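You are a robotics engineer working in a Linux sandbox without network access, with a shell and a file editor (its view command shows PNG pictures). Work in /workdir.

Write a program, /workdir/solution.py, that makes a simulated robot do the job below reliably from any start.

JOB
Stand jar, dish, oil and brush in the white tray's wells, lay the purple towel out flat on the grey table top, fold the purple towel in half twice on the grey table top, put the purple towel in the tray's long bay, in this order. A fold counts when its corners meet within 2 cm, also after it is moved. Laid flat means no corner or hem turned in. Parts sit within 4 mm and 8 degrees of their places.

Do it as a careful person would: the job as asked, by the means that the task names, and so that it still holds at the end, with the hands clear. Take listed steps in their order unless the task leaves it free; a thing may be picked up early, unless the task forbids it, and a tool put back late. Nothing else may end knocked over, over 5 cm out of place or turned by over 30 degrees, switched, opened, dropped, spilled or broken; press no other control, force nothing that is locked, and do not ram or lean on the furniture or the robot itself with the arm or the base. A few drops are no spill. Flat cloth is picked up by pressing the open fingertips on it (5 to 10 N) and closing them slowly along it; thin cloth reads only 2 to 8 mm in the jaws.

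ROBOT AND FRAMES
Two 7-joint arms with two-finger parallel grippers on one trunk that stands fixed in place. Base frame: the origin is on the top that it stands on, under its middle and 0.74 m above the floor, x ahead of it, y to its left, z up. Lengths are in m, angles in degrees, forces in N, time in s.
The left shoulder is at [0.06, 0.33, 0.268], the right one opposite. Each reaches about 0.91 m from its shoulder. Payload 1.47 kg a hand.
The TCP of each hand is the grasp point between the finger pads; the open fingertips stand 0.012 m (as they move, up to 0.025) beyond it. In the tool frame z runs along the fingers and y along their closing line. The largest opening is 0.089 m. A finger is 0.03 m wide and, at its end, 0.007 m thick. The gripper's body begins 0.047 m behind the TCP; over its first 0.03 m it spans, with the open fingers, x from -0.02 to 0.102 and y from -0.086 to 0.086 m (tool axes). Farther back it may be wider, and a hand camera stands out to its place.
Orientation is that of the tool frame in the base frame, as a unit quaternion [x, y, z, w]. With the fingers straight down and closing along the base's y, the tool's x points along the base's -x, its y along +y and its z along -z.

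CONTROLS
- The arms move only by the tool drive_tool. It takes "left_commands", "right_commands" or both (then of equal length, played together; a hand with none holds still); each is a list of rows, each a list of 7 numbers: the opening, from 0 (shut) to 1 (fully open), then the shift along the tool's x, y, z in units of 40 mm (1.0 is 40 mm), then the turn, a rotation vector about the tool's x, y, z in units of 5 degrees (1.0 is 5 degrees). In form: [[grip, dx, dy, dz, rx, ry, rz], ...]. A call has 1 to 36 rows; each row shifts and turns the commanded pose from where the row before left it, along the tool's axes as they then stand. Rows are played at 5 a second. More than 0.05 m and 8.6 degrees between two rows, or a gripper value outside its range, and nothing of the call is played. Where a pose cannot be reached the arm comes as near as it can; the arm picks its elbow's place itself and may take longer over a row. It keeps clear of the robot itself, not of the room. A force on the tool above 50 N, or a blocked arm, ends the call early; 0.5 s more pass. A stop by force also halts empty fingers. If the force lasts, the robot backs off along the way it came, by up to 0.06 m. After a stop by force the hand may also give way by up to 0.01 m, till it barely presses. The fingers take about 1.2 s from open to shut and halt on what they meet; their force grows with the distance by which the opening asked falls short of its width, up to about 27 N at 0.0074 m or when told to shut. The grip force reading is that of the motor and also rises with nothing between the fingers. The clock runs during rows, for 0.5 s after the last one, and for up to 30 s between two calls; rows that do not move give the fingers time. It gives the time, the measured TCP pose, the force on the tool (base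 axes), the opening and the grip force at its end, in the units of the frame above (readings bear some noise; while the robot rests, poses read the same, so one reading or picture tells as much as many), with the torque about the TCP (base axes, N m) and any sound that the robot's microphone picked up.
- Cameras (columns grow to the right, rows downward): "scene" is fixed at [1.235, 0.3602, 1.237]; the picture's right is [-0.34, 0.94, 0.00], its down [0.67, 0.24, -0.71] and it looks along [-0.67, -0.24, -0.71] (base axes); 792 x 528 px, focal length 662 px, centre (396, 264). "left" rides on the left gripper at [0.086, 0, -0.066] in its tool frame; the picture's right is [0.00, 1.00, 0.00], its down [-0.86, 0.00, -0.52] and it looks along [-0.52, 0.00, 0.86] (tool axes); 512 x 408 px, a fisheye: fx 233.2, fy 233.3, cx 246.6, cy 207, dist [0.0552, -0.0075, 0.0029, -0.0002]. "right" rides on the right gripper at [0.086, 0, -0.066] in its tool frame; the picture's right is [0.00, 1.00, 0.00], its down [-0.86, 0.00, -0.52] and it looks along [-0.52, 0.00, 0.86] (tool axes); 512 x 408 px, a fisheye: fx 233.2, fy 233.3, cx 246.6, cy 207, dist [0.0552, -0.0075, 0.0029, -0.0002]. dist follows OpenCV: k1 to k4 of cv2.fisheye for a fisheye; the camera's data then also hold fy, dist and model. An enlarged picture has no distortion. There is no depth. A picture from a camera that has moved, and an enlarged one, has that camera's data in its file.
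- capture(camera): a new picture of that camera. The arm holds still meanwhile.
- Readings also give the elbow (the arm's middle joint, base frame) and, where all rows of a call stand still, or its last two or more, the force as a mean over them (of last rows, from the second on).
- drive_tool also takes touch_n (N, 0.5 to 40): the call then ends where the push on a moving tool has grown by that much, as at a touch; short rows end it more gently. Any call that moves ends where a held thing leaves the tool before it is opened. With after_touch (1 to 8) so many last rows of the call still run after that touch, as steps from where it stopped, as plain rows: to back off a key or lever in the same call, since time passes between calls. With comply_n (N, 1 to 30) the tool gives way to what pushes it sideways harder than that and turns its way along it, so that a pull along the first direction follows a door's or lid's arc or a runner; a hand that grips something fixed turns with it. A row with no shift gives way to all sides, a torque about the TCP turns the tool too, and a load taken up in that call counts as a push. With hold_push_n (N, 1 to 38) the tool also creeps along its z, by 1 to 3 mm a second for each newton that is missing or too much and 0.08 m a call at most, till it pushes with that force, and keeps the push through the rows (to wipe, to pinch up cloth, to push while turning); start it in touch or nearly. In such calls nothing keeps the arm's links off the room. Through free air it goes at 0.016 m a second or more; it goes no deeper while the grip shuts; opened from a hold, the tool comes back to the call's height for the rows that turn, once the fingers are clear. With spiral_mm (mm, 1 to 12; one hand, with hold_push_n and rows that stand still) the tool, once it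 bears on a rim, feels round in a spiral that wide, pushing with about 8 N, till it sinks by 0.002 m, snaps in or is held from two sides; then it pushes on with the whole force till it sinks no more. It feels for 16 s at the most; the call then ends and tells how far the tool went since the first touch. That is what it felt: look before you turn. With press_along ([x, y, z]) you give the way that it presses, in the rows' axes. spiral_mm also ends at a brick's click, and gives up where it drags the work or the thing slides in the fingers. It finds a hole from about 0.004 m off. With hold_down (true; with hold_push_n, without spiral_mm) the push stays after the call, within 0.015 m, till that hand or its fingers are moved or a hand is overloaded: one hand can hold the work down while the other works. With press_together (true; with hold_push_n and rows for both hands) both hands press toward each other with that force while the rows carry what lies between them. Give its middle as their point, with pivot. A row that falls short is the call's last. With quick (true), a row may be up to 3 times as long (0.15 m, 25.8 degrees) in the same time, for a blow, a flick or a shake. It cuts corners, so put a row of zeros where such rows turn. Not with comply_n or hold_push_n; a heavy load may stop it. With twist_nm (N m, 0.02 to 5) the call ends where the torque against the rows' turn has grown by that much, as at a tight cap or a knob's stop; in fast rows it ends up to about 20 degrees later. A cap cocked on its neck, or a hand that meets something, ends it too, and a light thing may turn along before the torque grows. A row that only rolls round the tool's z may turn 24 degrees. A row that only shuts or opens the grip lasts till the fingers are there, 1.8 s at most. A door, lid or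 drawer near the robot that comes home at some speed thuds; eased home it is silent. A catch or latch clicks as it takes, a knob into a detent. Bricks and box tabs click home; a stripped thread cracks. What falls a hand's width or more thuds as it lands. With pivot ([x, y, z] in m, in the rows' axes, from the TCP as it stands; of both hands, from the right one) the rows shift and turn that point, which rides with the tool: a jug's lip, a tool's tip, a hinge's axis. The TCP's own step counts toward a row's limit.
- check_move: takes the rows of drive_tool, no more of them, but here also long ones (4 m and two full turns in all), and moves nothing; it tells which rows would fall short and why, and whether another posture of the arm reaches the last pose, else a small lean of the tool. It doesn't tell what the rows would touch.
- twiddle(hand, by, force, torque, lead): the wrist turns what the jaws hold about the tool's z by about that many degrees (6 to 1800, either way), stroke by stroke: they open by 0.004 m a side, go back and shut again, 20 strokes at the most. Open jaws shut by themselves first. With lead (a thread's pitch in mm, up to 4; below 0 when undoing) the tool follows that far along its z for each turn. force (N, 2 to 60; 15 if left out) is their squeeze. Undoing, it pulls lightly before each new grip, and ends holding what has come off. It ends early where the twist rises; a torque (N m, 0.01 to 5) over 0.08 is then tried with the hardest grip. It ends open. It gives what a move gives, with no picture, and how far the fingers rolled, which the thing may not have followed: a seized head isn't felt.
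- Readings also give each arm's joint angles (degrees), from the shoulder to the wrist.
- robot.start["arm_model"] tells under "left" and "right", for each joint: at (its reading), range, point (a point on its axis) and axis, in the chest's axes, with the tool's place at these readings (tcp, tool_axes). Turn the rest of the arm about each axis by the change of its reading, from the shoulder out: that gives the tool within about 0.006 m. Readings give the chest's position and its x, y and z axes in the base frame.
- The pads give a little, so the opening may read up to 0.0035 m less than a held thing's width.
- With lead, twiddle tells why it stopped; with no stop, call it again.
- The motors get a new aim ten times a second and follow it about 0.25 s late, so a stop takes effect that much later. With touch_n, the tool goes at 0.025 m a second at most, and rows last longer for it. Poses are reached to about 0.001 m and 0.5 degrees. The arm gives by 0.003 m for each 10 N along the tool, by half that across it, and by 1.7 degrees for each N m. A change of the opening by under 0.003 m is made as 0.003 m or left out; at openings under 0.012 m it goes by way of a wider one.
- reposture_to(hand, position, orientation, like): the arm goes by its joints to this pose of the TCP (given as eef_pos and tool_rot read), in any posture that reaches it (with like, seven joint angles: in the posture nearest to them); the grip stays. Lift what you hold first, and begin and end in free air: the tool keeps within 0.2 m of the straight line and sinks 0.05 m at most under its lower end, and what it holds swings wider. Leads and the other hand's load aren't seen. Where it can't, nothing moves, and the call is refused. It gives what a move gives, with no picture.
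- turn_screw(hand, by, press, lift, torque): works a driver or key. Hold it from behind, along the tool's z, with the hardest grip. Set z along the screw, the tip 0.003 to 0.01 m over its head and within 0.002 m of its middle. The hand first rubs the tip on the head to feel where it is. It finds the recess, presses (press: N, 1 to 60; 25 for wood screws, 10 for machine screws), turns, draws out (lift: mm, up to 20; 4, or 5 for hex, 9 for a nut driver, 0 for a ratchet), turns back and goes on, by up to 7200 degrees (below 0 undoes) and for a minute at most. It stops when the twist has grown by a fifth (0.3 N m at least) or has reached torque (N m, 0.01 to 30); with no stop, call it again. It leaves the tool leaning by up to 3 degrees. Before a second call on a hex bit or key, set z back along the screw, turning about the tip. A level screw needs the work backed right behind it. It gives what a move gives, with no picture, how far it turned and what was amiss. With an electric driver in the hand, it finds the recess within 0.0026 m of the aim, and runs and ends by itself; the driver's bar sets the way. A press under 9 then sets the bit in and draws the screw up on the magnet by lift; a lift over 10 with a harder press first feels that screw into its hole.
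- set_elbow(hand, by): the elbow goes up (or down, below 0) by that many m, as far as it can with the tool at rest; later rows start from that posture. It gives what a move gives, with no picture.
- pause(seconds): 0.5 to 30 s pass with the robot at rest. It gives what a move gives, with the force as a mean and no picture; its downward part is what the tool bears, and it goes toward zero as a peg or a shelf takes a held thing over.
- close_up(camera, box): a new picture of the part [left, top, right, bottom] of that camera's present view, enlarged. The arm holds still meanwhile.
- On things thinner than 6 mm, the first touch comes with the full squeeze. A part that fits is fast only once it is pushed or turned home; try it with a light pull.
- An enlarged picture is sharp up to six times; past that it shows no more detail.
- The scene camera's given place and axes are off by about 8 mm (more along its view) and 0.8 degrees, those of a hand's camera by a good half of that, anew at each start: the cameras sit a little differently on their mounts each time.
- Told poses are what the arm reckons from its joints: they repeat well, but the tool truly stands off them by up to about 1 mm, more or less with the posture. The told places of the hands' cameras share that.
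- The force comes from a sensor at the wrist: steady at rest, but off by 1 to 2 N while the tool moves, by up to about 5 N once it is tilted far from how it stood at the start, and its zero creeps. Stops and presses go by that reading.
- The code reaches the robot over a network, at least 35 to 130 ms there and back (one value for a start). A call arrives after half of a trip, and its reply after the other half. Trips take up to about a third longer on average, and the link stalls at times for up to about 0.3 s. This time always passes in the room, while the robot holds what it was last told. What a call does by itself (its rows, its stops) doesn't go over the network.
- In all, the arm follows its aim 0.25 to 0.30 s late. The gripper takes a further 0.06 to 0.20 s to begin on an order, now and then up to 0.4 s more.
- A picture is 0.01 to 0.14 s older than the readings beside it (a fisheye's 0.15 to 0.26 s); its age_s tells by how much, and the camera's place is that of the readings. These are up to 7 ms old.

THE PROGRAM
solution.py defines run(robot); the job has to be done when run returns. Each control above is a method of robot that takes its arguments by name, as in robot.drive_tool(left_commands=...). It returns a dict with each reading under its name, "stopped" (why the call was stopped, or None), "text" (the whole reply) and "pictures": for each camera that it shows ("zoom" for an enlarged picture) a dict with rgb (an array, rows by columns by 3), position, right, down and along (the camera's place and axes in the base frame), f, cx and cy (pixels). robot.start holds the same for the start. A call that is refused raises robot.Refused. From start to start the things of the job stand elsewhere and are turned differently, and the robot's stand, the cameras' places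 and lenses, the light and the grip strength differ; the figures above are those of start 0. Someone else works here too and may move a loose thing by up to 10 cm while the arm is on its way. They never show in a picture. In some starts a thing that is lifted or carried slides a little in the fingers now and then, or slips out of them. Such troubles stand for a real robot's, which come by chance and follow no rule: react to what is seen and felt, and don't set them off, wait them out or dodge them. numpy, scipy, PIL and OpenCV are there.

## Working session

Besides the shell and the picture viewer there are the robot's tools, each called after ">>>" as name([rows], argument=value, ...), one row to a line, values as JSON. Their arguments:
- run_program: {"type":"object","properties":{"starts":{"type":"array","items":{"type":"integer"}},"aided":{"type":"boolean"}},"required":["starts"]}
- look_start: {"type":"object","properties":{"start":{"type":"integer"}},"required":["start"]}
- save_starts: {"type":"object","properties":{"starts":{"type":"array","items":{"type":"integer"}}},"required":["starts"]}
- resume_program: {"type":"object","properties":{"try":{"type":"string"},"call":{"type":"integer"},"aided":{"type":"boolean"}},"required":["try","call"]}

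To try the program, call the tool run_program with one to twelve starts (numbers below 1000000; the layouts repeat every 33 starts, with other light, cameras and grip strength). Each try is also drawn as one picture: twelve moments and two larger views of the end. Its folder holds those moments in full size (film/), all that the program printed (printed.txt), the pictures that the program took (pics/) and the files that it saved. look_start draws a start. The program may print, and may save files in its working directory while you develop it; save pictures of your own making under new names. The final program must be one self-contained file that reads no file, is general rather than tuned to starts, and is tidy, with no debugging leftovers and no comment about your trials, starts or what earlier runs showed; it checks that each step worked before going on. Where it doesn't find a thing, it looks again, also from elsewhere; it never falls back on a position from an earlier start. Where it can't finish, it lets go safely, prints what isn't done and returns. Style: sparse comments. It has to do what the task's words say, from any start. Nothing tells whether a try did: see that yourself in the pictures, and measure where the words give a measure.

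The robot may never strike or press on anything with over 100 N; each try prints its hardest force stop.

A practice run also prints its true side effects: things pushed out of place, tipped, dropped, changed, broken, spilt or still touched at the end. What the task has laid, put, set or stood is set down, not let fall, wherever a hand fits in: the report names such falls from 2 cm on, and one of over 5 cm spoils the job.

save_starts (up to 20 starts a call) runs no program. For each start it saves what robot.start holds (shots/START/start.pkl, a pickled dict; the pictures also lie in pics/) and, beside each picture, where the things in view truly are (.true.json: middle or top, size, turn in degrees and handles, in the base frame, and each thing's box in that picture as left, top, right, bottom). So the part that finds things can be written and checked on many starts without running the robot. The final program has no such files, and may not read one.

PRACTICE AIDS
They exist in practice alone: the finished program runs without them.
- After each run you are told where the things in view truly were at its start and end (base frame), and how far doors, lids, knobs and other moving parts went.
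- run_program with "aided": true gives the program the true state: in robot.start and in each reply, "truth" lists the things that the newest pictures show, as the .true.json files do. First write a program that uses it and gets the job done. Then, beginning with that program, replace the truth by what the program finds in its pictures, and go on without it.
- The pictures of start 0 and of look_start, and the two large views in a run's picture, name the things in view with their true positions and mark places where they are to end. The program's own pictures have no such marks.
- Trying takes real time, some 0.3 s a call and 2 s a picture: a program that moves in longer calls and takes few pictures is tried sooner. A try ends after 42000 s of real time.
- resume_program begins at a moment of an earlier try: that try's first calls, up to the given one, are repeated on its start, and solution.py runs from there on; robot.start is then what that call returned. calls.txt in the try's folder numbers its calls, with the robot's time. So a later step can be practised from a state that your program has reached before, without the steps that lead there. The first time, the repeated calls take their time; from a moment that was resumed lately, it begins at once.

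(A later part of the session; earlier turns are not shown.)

```bash
cd /workdir; cat dev/rec.py dev/e24.py dev/e22.py dev/states.py dev/v.sh dev/mk.sh; cat tmp/sv.py tmp/tv.py
```

```text
import pickle, traceback, time
T0=time.time()
np.set_printoptions(precision=4, suppress=True, linewidth=250)
LOG=open('log.txt','w')
def log(*a): print(*a,file=LOG,flush=True)
TN={'jar':'hand cream jar','dish':'dappen dish','oil':'cuticle oil bottle','brush':'dust brush'}
def mm(x): return np.round(np.asarray(x)*1000).astype(int).tolist()
class Rec(Base):
    D=[]; tag=''; T={}; n=0; limit=1e9
    def now(self): return '[%d %.0fs %.0fm]'%(self.n,self.state['time'],(time.time()-T0)/60)
    def call(self,name,**a):
        if self.state['time']>self.limit: raise RuntimeError('time limit')
        try: o=super().call(name,**a)
        except self.robot.Refused as e:
            log('!! refused',self.now(),name,e); raise
        finally: Rec.n+=1
        if (o.get('stopped') and 'changed by as much' not in o['stopped']) or 'leant' in o['text'] or 'short' in o['text']: log('!!',self.now(),name,(o.get('stopped') or '')[:110],[l for l in o['text'].split('\n') if 'leant' in l or 'short' in l])
        if name=='drive_tool' and a.get('touch_n')==3.5: log(' taut',bool(o['stopped']),'%.3f'%np.linalg.norm(self.pos('left')-self.pos('right')),np.round(self.force('left'),1),np.round(self.force('right'),1))
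        if name in('capture','close_up'):
            for t in o.get('truth') or []: self.T[t['name']]=t
            pic=dict(list(o['pictures'].values())[0]); pic['jpg']=cv2.imencode('.jpg',pic.pop('rgb'),[1,96,cv2.IMWRITE_JPEG_SAMPLING_FACTOR,0x111111])[1]
            self.D.append(dict(tag=self.tag,n=self.n,cam=a['camera'],pic=pic,truth=o.get('truth'),state={k:v for k,v in self.state.items() if k not in('truth','text','arm_model')},fix=self.fix.get(a['camera']),tray=self.tray))
        return o
    def tagged(self,tag,f,*a,**k):
        old,self.tag=self.tag,tag
        try: return f(*a,**k)
        finally: self.tag=old
    def err(self,th):
        t=self.T.get(TN[th.name])
        return '%s e%s tilt %.0f/%s'%(th.name,mm(th.middle-t['centre']),np.degrees(np.arccos(th.axis[2])),t['tilt']) if t and th.foot is not None else th.name+' %s'%(th.foot is not None and mm(th.middle))
    def calibrate(self,h):
        super().calibrate(h); log('calibrated',self.now(),h,repr(self.fix[h]))
    def move_tray(self,goal,*a,**k):
        r=self.tagged('tray',super().move_tray,goal,*a,**k); log('tray',self.now(),self.tray,'from',r); return r
    def survey(self,hand,xy):
        self.tagged('items',super().survey,hand,xy)
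        log('survey',self.now(),xy[:2],*['| '+self.err(t)+' %.2f'%t.match(t.views,t.foot[None],t.axis[None])[0] for t in self.loose() if t.views])
    def still_there(self,hand,th):
        ok=self.tagged('hover',super().still_there,hand,th)
        log(' hover',ok,self.err(th),bool(th.views) and '%.2f'%th.match(th.views[-1:],th.foot[None],th.axis[None])[0]); return ok
    def shut_on(self,g):
        ok=super().shut_on(g); hd=split(g.R)[0]
        if g.score or not ok: log(' shut',self.now(),g.hand,g.thing.name,ok,'w %.1f'%(self.width(g.hand)*1000),'sc %.0f hd %.0f lean %.0f pitch %.0f'%(g.score,hd,np.degrees(np.arcsin(g.R[:2,2]@way(hd))),np.degrees(np.arctan2(g.axis[0],-g.axis[2]))),'dz %.1f'%((self.pos(g.hand)-g.p)[2]*1000))
        return ok
    def carry(self,g,p,R):
        ok=super().carry(g,p,R)
        if g.score or not ok: log(' carried',ok,mm(p),'hd %.0f'%split(R)[0],'miss',mm(self.pos(g.hand)-p),'j',np.round(self.state[g.hand+'_joint angles']))
        return ok
    def check_wells(self):
        self.tagged('wells',super().check_wells); log('wells',self.now(),self.tray,'empty',self.empty_wells,*['| '+self.err(t) for n,t in self.room.things.items() if n not in self.empty_wells][-1:])
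    def put_back(self,g): log('!! put back'); super().put_back(g)
    def tt(self):
        t=self.T.get('purple towel')
        if not t: return ''
        C=np.array(t['own_corners']); return 'TRUE %s top %d open %.2f spread %.0f'%(mm(C),t['top_z']*1000,t['lies_open'],1000*np.linalg.norm(C[:,None,:2]-C[None,:,:2],axis=-1).max())
    def outline(self,*a,**k):
        s=self.tagged('towel',super().outline,*a,**k); self.D[-1]['z']=s.z
        if s.cover>0.03:
            T=self.T.get('purple towel'); C=np.array(T['own_corners']) if T else np.full((4,3),9.)
            def lab(c):
                e=np.linalg.norm(C[:,:2]-c.p,axis=1); k=e.argmin(); return '%s%.1f'%('[%d e%d]'%(k,e[k]*1000) if e[k]<0.015 else 'x',c.flaw)
            log('outline',self.now(),'' if s.whole else 'PART','cover %.2f'%s.cover,'size',mm(s.frame()[3]),'sides',mm(s.sides()),'dent',mm(s.dent()),*[lab(c) for c in s.corners()[:5]],'|',self.tt())
        return s
    def pinch(self,P,*a,**k):
        ok=super().pinch(P,*a,**k); log(' pinch',self.now(),ok,*['%s %s hd %.0f w %.1f dz %.0f'%(h,mm(p.edge),p.heading,self.width(h)*1000,(self.pos(h)-p.pose(0)[0])[2]*1000) for h,p in P.items()]); return ok
    def move_cloth(self,P,s):
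        ok=super().move_cloth(P,s); log(' moved cloth',self.now(),ok,*['%s w %.1f miss %s'%(h,self.width(h)*1000,mm(self.pos(h)-P[h][-1][0])) for h in P]); return ok
    def lay(self,*a):
        r=super().lay(*a); log(' laid %.3f'%r); return r
    def scene(self,box=(130,230,470,490)): self.tagged('scene',self.call,'close_up',camera='scene',box=list(box))
    def gaps(self,tag):
        C=np.array(self.T['purple towel']['own_corners']); a=C[0]-C[3]; n=unit(np.array(self.T['purple towel']['centre'])[:2]-C[:,:2].mean(0))
        ang=self.tray[2] if tag[0] in 'SH' else 0; Q=turn(vec(0,0,-np.radians(ang))); C=C@Q.T
        log(tag,self.now(),'z',mm(C[:,2]),'1-0',mm(C[1]-C[0]),'2-3',mm(C[2]-C[3]),*(['0-3',mm(C[0]-C[3]),'SPREAD',mm(np.linalg.norm(C[:,None,:2]-C[None,:,:2],axis=-1).max())] if tag!='ONCE' else []))
    def save(self): pickle.dump(self.D,open('views.pkl','wb'))
_ta=tray_agrees
def tray_agrees(*a):
    r=_ta(*a); log(' agrees %.2f'%r); return r
def run(robot):
    A=Rec(robot); A.limit=900
    try:
        A.find_tray(); A.calibrate('left'); A.calibrate('right')
        home=A.move_tray(TRAY_ASIDE); A.room.survey(A.tray)
        for k in range(6):
            s=A.see_towel()
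            if s.is_flat(0.016): break
            A.flatten(s,k); A.hands_off()
        log('FLAT',A.now(),s.is_flat(0.016))
        if s.is_flat(0.016):
            A.fold_once(s); A.hands_off(); s=A.see_towel(0.008); A.gaps('ONCE')
            if s.cover>0.6: return
            A.fold_again(s); A.hands_off(); s=A.see_towel(0.014); A.gaps('TWICE'); A.scene()
            if s.cover>0.3: return
            A.move_tray(vec(max(s.middle[0],0.38),0.28,0))
            s=A.see_towel(0.014); A.stow(s); A.hands_off(); s=A.see_towel(0.018); A.gaps('STOWED')
    except Exception:
        log(traceback.format_exc()); print('EXC',traceback.format_exc()[-100:])
    finally: A.save()
def run(robot):
    A=Rec(robot); A.limit=1000
    try:
        A.find_tray(); A.calibrate('left'); A.calibrate('right')
        home=A.move_tray(TRAY_TO_FILL)
        try: A.fill_wells(); log('WELLS DONE',A.now())
        except Exception: log(traceback.format_exc()[-600:]); print('wells failed')
        A.limit=A.state['time']+700
        A.move_tray(TRAY_ASIDE)
        A.room.survey(A.tray)
        for k in range(4):
            s=A.see_towel()
            if s.is_flat(): break
            A.flatten(s,k); A.hands_off()
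        log('FLAT',A.now(),s.is_flat())
        if s.is_flat():
            A.fold_once(s); A.hands_off(); s=A.see_towel(0.008); log('ONCE',A.now())
            A.fold_again(s); A.hands_off(); s=A.see_towel(0.014); log('TWICE',A.now())
            A.move_tray(vec(max(s.middle[0],0.38),0.28,0))
            s=A.see_towel(0.014); A.stow(s); A.hands_off(); s=A.see_towel(0.018); log('STOWED',A.now())
            A.move_tray(home); A.see_towel(0.018); A.check_wells(); A.park('left')
    except Exception:
        log(traceback.format_exc()); print('EXC',traceback.format_exc()[-100:])
    finally: A.save()
STATES={280: (0, {'left': [-0.00575, -0.00233, 0.01056, -0.00175, -0.00077, -0.00082], 'right': [0.00322, 0.00095, 0.0086, -0.00021, -0.00344, 0.01068]}, [0.4091, 0.4207, -89.414]), 258: (21, {'left': [-0.00963, -0.00193, -0.00166, -0.00106, -0.00029, -0.00889], 'right': [0.00677, 0.00131, 0.00306, -0.00138, 0.0009, -0.01255]}, [0.41, 0.4194, -90.0285]), 283: (16, {'left': [-0.00354, -0.00359, -0.00408, -0.00264, 0.00464, 0.00594], 'right': [0.00321, 0.00578, -0.00078, -0.00539, -0.00206, 0.00613]}, [0.4115, 0.4196, -89.8316]), 222: (27, {'left': [-0.00304, -0.00298, -0.00766, -3e-05, -0.00138, 0.00788], 'right': [-0.00237, -0.00925, -0.00265, -0.00018, -0.00431, -0.00065]}, [0.4077, 0.42, -89.8746]), 323.9: (0, {'left': [-0.00575, -0.00233, 0.01056, -0.00175, -0.00077, -0.00082], 'right': [0.00322, 0.00095, 0.0086, -0.00021, -0.00344, 0.01068]}, [0.4091, 0.4207, -89.414]), 295.9: (21, {'left': [-0.00963, -0.00193, -0.00166, -0.00106, -0.00029, -0.00889], 'right': [0.00677, 0.00131, 0.00306, -0.00138, 0.0009, -0.01255]}, [0.41, 0.4194, -90.0285]), 326.1: (16, {'left': [-0.00354, -0.00359, -0.00408, -0.00264, 0.00464, 0.00594], 'right': [0.00321, 0.00578, -0.00078, -0.00539, -0.00206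, 0.00613]}, [0.4115, 0.4196, -89.8316]), 265.9: (27, {'left': [-0.00304, -0.00298, -0.00766, -3e-05, -0.00138, 0.00788], 'right': [-0.00237, -0.00925, -0.00265, -0.00018, -0.00431, -0.00065]}, [0.4077, 0.42, -89.8746]), 171.8: (2, {'left': [-0.00178, -0.0029, -0.00258, -0.00013, 0.00402, 0.00273], 'right': [0.01499, 0.00351, 3e-05, 0.00238, -0.00091, 0.00011]}, [0.4106, 0.4187, -89.824]), 176.6: (10, {'left': [-0.00282, -0.00531, 0.00318, 0.00229, -0.00278, -0.00223], 'right': [-0.0026, 0.01, -0.00404, 0.00093, -0.00494, -0.00727]}, [0.4102, 0.4201, -89.6549]), 180.4: (26, {'left': [0.00193, -0.004, -0.00213, 0.00181, 0.00044, -0.00164], 'right': [0.00516, -0.00494, -0.00016, 0.00283, -0.00192, 0.00375]}, [0.4111, 0.4182, -89.9985]), 183.1: (30, {'left': [-0.00287, -0.00935, -0.00481, 0.00108, 0.0008, 0.00114], 'right': [0.00714, 0.00191, 0.00347, 0.00098, 0.00454, -0.00208]}, [0.4097, 0.4204, -90.2633])}

def resumed(robot):
    A=Rec(robot); t=robot.start['time']; k=min(STATES,key=lambda k:abs(k-t)); r,fx,tray=STATES[k]
    A.fix={h:np.array(v) for h,v in fx.items()}; A.tray=np.array(tray); A.room.survey(A.tray); A.towel=LAYOUT; A.opening={h:FULL_OPEN if A.width(h)>0.08 else A.width(h) for h in HANDS}
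    return A,r
def peek(A,tag,xy,z=0.04,half=66):
    v=View(A.call('capture',camera='scene')['pictures']['scene']) if not hasattr(A,'sv') else A.sv
    A.sv=v; u=v.project(at(xy,z)); A.scene([int(x) for x in (u[0]-half,u[1]-half*2/3,u[0]+half,u[1]+half*2/3)])
    C=np.array(A.T['purple towel']['own_corners']); log('  ',tag,mm(C))
#!/bin/bash
cd /workdir; echo "V=dict($2)" > dev/v.py; dev/b.sh dev/base.py dev/rec.py dev/states.py dev/v.py dev/$1.py
#!/bin/bash
cd /workdir; cat "$@" > solution.py; python3 -c "import ast;ast.parse(open('solution.py').read())"; date
# usage: sv.py runs cols width [indices]; montage of scene peeks
exec(open('/workdir/tmp/base.py').read())
ims=[]; W=int(sys.argv[3])
for r in sys.argv[1].split(','):
    D=[d for d in load('/workdir/runs/%s/views.pkl'%r) if d['tag'] in('scene','side')]
    for i in (eval(sys.argv[4]) if len(sys.argv)>4 else range(len(D))):
        im=cv2.resize(np.ascontiguousarray(D[i]['pic']['rgb'][...,::-1]),(W,W*2//3),interpolation=cv2.INTER_AREA); cv2.putText(im,'%s %d'%(r,i),(3,14),0,0.5,(0,255,0),1); ims.append(im)
c=int(sys.argv[2])
while len(ims)%c: ims.append(ims[0]*0)
cv2.imwrite('/workdir/tmp/a.jpg',np.vstack([np.hstack(ims[i:i+c]) for i in range(0,len(ims),c)]))
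# usage: tv.py rundir [tags] [cols] [scale] [from n] [to n] ; draws towel views with outline and true corners
exec(open('/workdir/tmp/base.py').read())
def arg(i,d): return type(d)(sys.argv[i]) if len(sys.argv)>i else d
ims=[]
for r in arg(1,'').split(','):
  for d in load('/workdir/runs/%s/views.pkl'%r):
    if d['tag'] in arg(2,'towel').split(',') and arg(5,0)<=d['n']<=arg(6,99999):
        v=mkview(d,d['fix'] if d['fix'] is not None else np.zeros(6)); im=np.ascontiguousarray(v.rgb[...,::-1]); T=tr(d,'purple towel')
        if T:
            for k,p in enumerate(v.project(np.array(T['own_corners']))):
                p=tuple(p.clip(-999,999).astype(int).tolist()); cv2.circle(im,p,2,(0,255,255),-1); cv2.putText(im,str(k),(p[0]+3,p[1]-3),0,0.5,(0,255,255),1)
        im=cv2.resize(im,(int(512*arg(4,0.75)),int(408*arg(4,0.75))),interpolation=cv2.INTER_AREA); cv2.putText(im,'%s %d %s'%(r[9:],d['n'],d['cam']),(3,14),0,0.5,(0,255,0),1); ims.append(im)
c=arg(3,5)
while len(ims)%c: ims.append(ims[0]*0)
cv2.imwrite('/workdir/tmp/a.jpg',np.vstack([np.hstack(ims[i:i+c]) for i in range(0,len(ims),c)]))
```

>>> run_program(starts=[2,10,24,26,30,0], aided=true)

```text
start 2: the program ran to its end; ended at 294 s after 168 calls; force stops 0; side effects: none; picture: runs/052_start2/film.png
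truly, at the start (base frame, m): manicure tray middle [0.451, 0.306, 0.009], turned 164.0 degrees; hand cream jar middle [0.268, -0.288, 0.025], turned 87.0 degrees; dappen dish middle [0.299, -0.407, 0.021], turned 96.0 degrees; cuticle oil bottle middle [0.247, -0.351, 0.044], turned 55.0 degrees; dust brush middle [0.174, -0.485, 0.012], turned 73.0 degrees; purple towel middle [0.473, -0.371, 0.022], its own corners [[0.4, -0.289, 0.027], [0.603, -0.349, 0.004], [0.461, -0.484, 0.003], [0.477, -0.295, 0.007]], 28% lying open; grey table top top [0.225, -0.05, 0.0], turned 90.0 degrees; tray's long bay top [0.461, 0.341, 0.004], turned 164.0 degrees; care board middle [0.263, -0.373, 0.003], turned 87.0 degrees
truly, at the end (base frame, m): manicure tray middle [0.41, 0.42, 0.009], turned -90.0 degrees; hand cream jar middle [0.268, -0.288, 0.025], turned 87.0 degrees; dappen dish middle [0.299, -0.407, 0.021], turned 96.0 degrees; cuticle oil bottle middle [0.247, -0.351, 0.044], turned 55.0 degrees; dust brush middle [0.174, -0.485, 0.012], turned 73.0 degrees; purple towel middle [0.369, 0.013, 0.006], its own corners [[0.517, 0.166, 0.01], [0.314, 0.253, 0.012], [0.436, -0.126, 0.008], [0.413, -0.222, 0.003]], 61% lying open; grey table top top [0.225, -0.05, 0.0], turned 90.0 degrees; tray's long bay top [0.374, 0.42, 0.004], turned -90.0 degrees
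EXC line 54, in _answer
Refused: it found no way there; nothing moved

start 10: the program ran to its end; ended at 533 s after 299 calls; force stops 0; side effects: none; picture: runs/052_start10/film.png
truly, at the start (base frame, m): manicure tray middle [0.32, 0.268, 0.009], turned -116.0 degrees; hand cream jar middle [0.272, -0.26, 0.025], turned 85.0 degrees; dappen dish middle [0.221, -0.374, 0.021], turned 59.0 degrees; cuticle oil bottle middle [0.179, -0.241, 0.013], turned 86.0 degrees; dust brush middle [0.297, -0.463, 0.044], turned -113.0 degrees; purple towel middle [0.46, -0.417, 0.022], its own corners [[0.388, -0.335, 0.027], [0.59, -0.395, 0.004], [0.448, -0.53, 0.003], [0.465, -0.341, 0.007]], 27% lying open; grey table top top [0.225, -0.05, 0.0], turned 90.0 degrees; tray's long bay top [0.287, 0.284, 0.004], turned -116.0 degrees
truly, at the end (base frame, m): manicure tray middle [0.379, 0.281, 0.009], turned 0.0 degrees; hand cream jar middle [0.272, -0.26, 0.025], turned 85.0 degrees; dappen dish middle [0.221, -0.374, 0.021], turned 59.0 degrees; cuticle oil bottle middle [0.179, -0.241, 0.013], turned 86.0 degrees; dust brush middle [0.297, -0.463, 0.044], turned -113.0 degrees; purple towel middle [0.385, 0.234, 0.017], its own corners [[0.326, 0.121, 0.017], [0.331, 0.135, 0.034], [0.31, 0.144, 0.007], [0.32, 0.142, 0.013]], 28% lying open; grey table top top [0.225, -0.05, 0.0], turned 90.0 degrees; tray's long bay top [0.379, 0.245, 0.004], turned 0.0 degrees; care board middle [0.265, -0.345, 0.003], turned 85.0 degrees

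start 24: the program ran to its end; ended at 450 s after 250 calls; force stops 0; side effects: none; picture: runs/052_start24/film.png
truly, at the start (base frame, m): manicure tray middle [0.437, 0.32, 0.009], turned -153.0 degrees; hand cream jar middle [0.212, -0.28, 0.024], turned -122.0 degrees; dappen dish middle [0.282, -0.425, 0.021], turned -115.0 degrees; cuticle oil bottle middle [0.173, -0.387, 0.013], turned 91.0 degrees; dust brush middle [0.179, -0.439, 0.012], turned -102.0 degrees; purple towel middle [0.444, -0.346, 0.022], its own corners [[0.348, -0.293, 0.027], [0.559, -0.282, 0.004], [0.471, -0.456, 0.003], [0.422, -0.273, 0.007]], 27% lying open; grey table top top [0.225, -0.05, 0.0], turned 90.0 degrees; tray's long bay top [0.42, 0.352, 0.004], turned -153.0 degrees; care board middle [0.265, -0.37, 0.003], turned 90.0 degrees
truly, at the end (base frame, m): manicure tray middle [0.38, 0.278, 0.009], turned 0.0 degrees; hand cream jar middle [0.212, -0.28, 0.024], turned -122.0 degrees; dappen dish middle [0.282, -0.425, 0.021], turned -115.0 degrees; cuticle oil bottle middle [0.173, -0.387, 0.013], turned 91.0 degrees; dust brush middle [0.179, -0.439, 0.012], turned -102.0 degrees; purple towel middle [0.383, 0.24, 0.017], its own corners [[0.326, 0.142, 0.032], [0.325, 0.128, 0.018], [0.314, 0.144, 0.012], [0.322, 0.147, 0.007]], 27% lying open; grey table top top [0.225, -0.05, 0.0], turned 90.0 degrees; tray's long bay top [0.38, 0.242, 0.004], turned 0.0 degrees; care board middle [0.265, -0.37, 0.003], turned 90.0 degrees

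start 26: the program ran to its end; ended at 215 s after 119 calls; force stops 0; side effects: none; picture: runs/052_start26/film.png
truly, at the start (base frame, m): manicure tray middle [0.39, 0.304, 0.009], turned 139.0 degrees; hand cream jar middle [0.249, -0.253, 0.025], turned -79.0 degrees; dappen dish middle [0.293, -0.378, 0.021], turned 63.0 degrees; cuticle oil bottle middle [0.226, -0.328, 0.044], turned -93.0 degrees; dust brush middle [0.232, -0.462, 0.044], turned 169.0 degrees; purple towel middle [0.482, -0.296, 0.022], its own corners [[0.407, -0.216, 0.027], [0.611, -0.27, 0.004], [0.474, -0.409, 0.003], [0.484, -0.22, 0.007]], 27% lying open; grey table top top [0.225, -0.05, 0.0], turned 90.0 degrees; tray's long bay top [0.413, 0.331, 0.004], turned 139.0 degrees; care board middle [0.254, -0.372, 0.003], turned 90.0 degrees
truly, at the end (base frame, m): manicure tray middle [0.41, 0.419, 0.009], turned -90.0 degrees; hand cream jar middle [0.249, -0.253, 0.025], turned -79.0 degrees; dappen dish middle [0.293, -0.378, 0.021], turned 63.0 degrees; cuticle oil bottle middle [0.226, -0.328, 0.044], turned -93.0 degrees; dust brush middle [0.232, -0.462, 0.044], turned 169.0 degrees; purple towel middle [0.491, -0.239, 0.02], its own corners [[0.394, -0.237, 0.033], [0.504, -0.053, 0.006], [0.539, -0.402, 0.003], [0.464, -0.21, 0.004]], 33% lying open; grey table top top [0.225, -0.05, 0.0], turned 90.0 degrees; tray's long bay top [0.374, 0.419, 0.004], turned -90.0 degrees; care board middle [0.254, -0.372, 0.003], turned 90.0 degrees
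EXC line 54, in _answer
Refused: it found no way there; nothing moved

start 30: the program ran to its end; ended at 353 s after 202 calls; force stops 0; side effects: none; picture: runs/052_start30/film.png
truly, at the start (base frame, m): manicure tray middle [0.414, 0.279, 0.009], turned 159.0 degrees; hand cream jar middle [0.209, -0.308, 0.023], turned -163.0 degrees; dappen dish middle [0.316, -0.461, 0.02], turned 130.0 degrees; cuticle oil bottle middle [0.36, -0.35, 0.013], turned 83.0 degrees; dust brush middle [0.179, -0.484, 0.013], turned -63.0 degrees; purple towel middle [0.491, -0.334, 0.022], its own corners [[0.407, -0.263, 0.027], [0.616, -0.292, 0.004], [0.496, -0.447, 0.003], [0.484, -0.258, 0.007]], 27% lying open; grey table top top [0.225, -0.05, 0.0], turned 90.0 degrees; tray's long bay top [0.427, 0.313, 0.004], turned 159.0 degrees; care board middle [0.265, -0.37, 0.003], turned 90.0 degrees
truly, at the end (base frame, m): manicure tray middle [0.381, 0.279, 0.009], turned 0.0 degrees; hand cream jar middle [0.209, -0.308, 0.023], turned -163.0 degrees; dappen dish middle [0.316, -0.461, 0.02], turned 130.0 degrees; cuticle oil bottle middle [0.36, -0.35, 0.013], turned 83.0 degrees; dust brush middle [0.179, -0.484, 0.013], turned -63.0 degrees; purple towel middle [0.38, 0.233, 0.016], its own corners [[0.309, 0.14, 0.027], [0.314, 0.127, 0.02], [0.312, 0.142, 0.012], [0.319, 0.141, 0.007]], 26% lying open; grey table top top [0.225, -0.05, 0.0], turned 90.0 degrees; tray's long bay top [0.381, 0.243, 0.004], turned 0.0 degrees; care board middle [0.265, -0.37, 0.003], turned 90.0 degrees

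start 0: the program ran to its end; ended at 365 s after 202 calls; force stops 0; side effects: none; picture: runs/052_start0/film.png
truly, at the start (base frame, m): manicure tray middle [0.312, 0.238, 0.009], turned -98.0 degrees; hand cream jar middle [0.237, -0.255, 0.024], turned 22.0 degrees; dappen dish middle [0.228, -0.388, 0.02], turned -107.0 degrees; cuticle oil bottle middle [0.316, -0.495, 0.044], turned 0.0 degrees; dust brush middle [0.199, -0.51, 0.013], turned -85.0 degrees; purple towel middle [0.48, -0.365, 0.022], its own corners [[0.4, -0.291, 0.027], [0.607, -0.33, 0.004], [0.48, -0.478, 0.003], [0.477, -0.289, 0.007]], 27% lying open; grey table top top [0.225, -0.05, 0.0], turned 90.0 degrees; tray's long bay top [0.276, 0.243, 0.004], turned -98.0 degrees
truly, at the end (base frame, m): manicure tray middle [0.379, 0.28, 0.009], turned 0.0 degrees; hand cream jar middle [0.237, -0.255, 0.024], turned 22.0 degrees; dappen dish middle [0.228, -0.388, 0.02], turned -107.0 degrees; cuticle oil bottle middle [0.316, -0.495, 0.044], turned 0.0 degrees; dust brush middle [0.199, -0.51, 0.013], turned -85.0 degrees; purple towel middle [0.377, 0.239, 0.017], its own corners [[0.302, 0.15, 0.032], [0.31, 0.13, 0.02], [0.303, 0.152, 0.012], [0.316, 0.145, 0.007]], 27% lying open; grey table top top [0.225, -0.05, 0.0], turned 90.0 degrees; tray's long bay top [0.379, 0.244, 0.004], turned 0.0 degrees; care board middle [0.279, -0.385, 0.003], turned 93.0 degrees
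```

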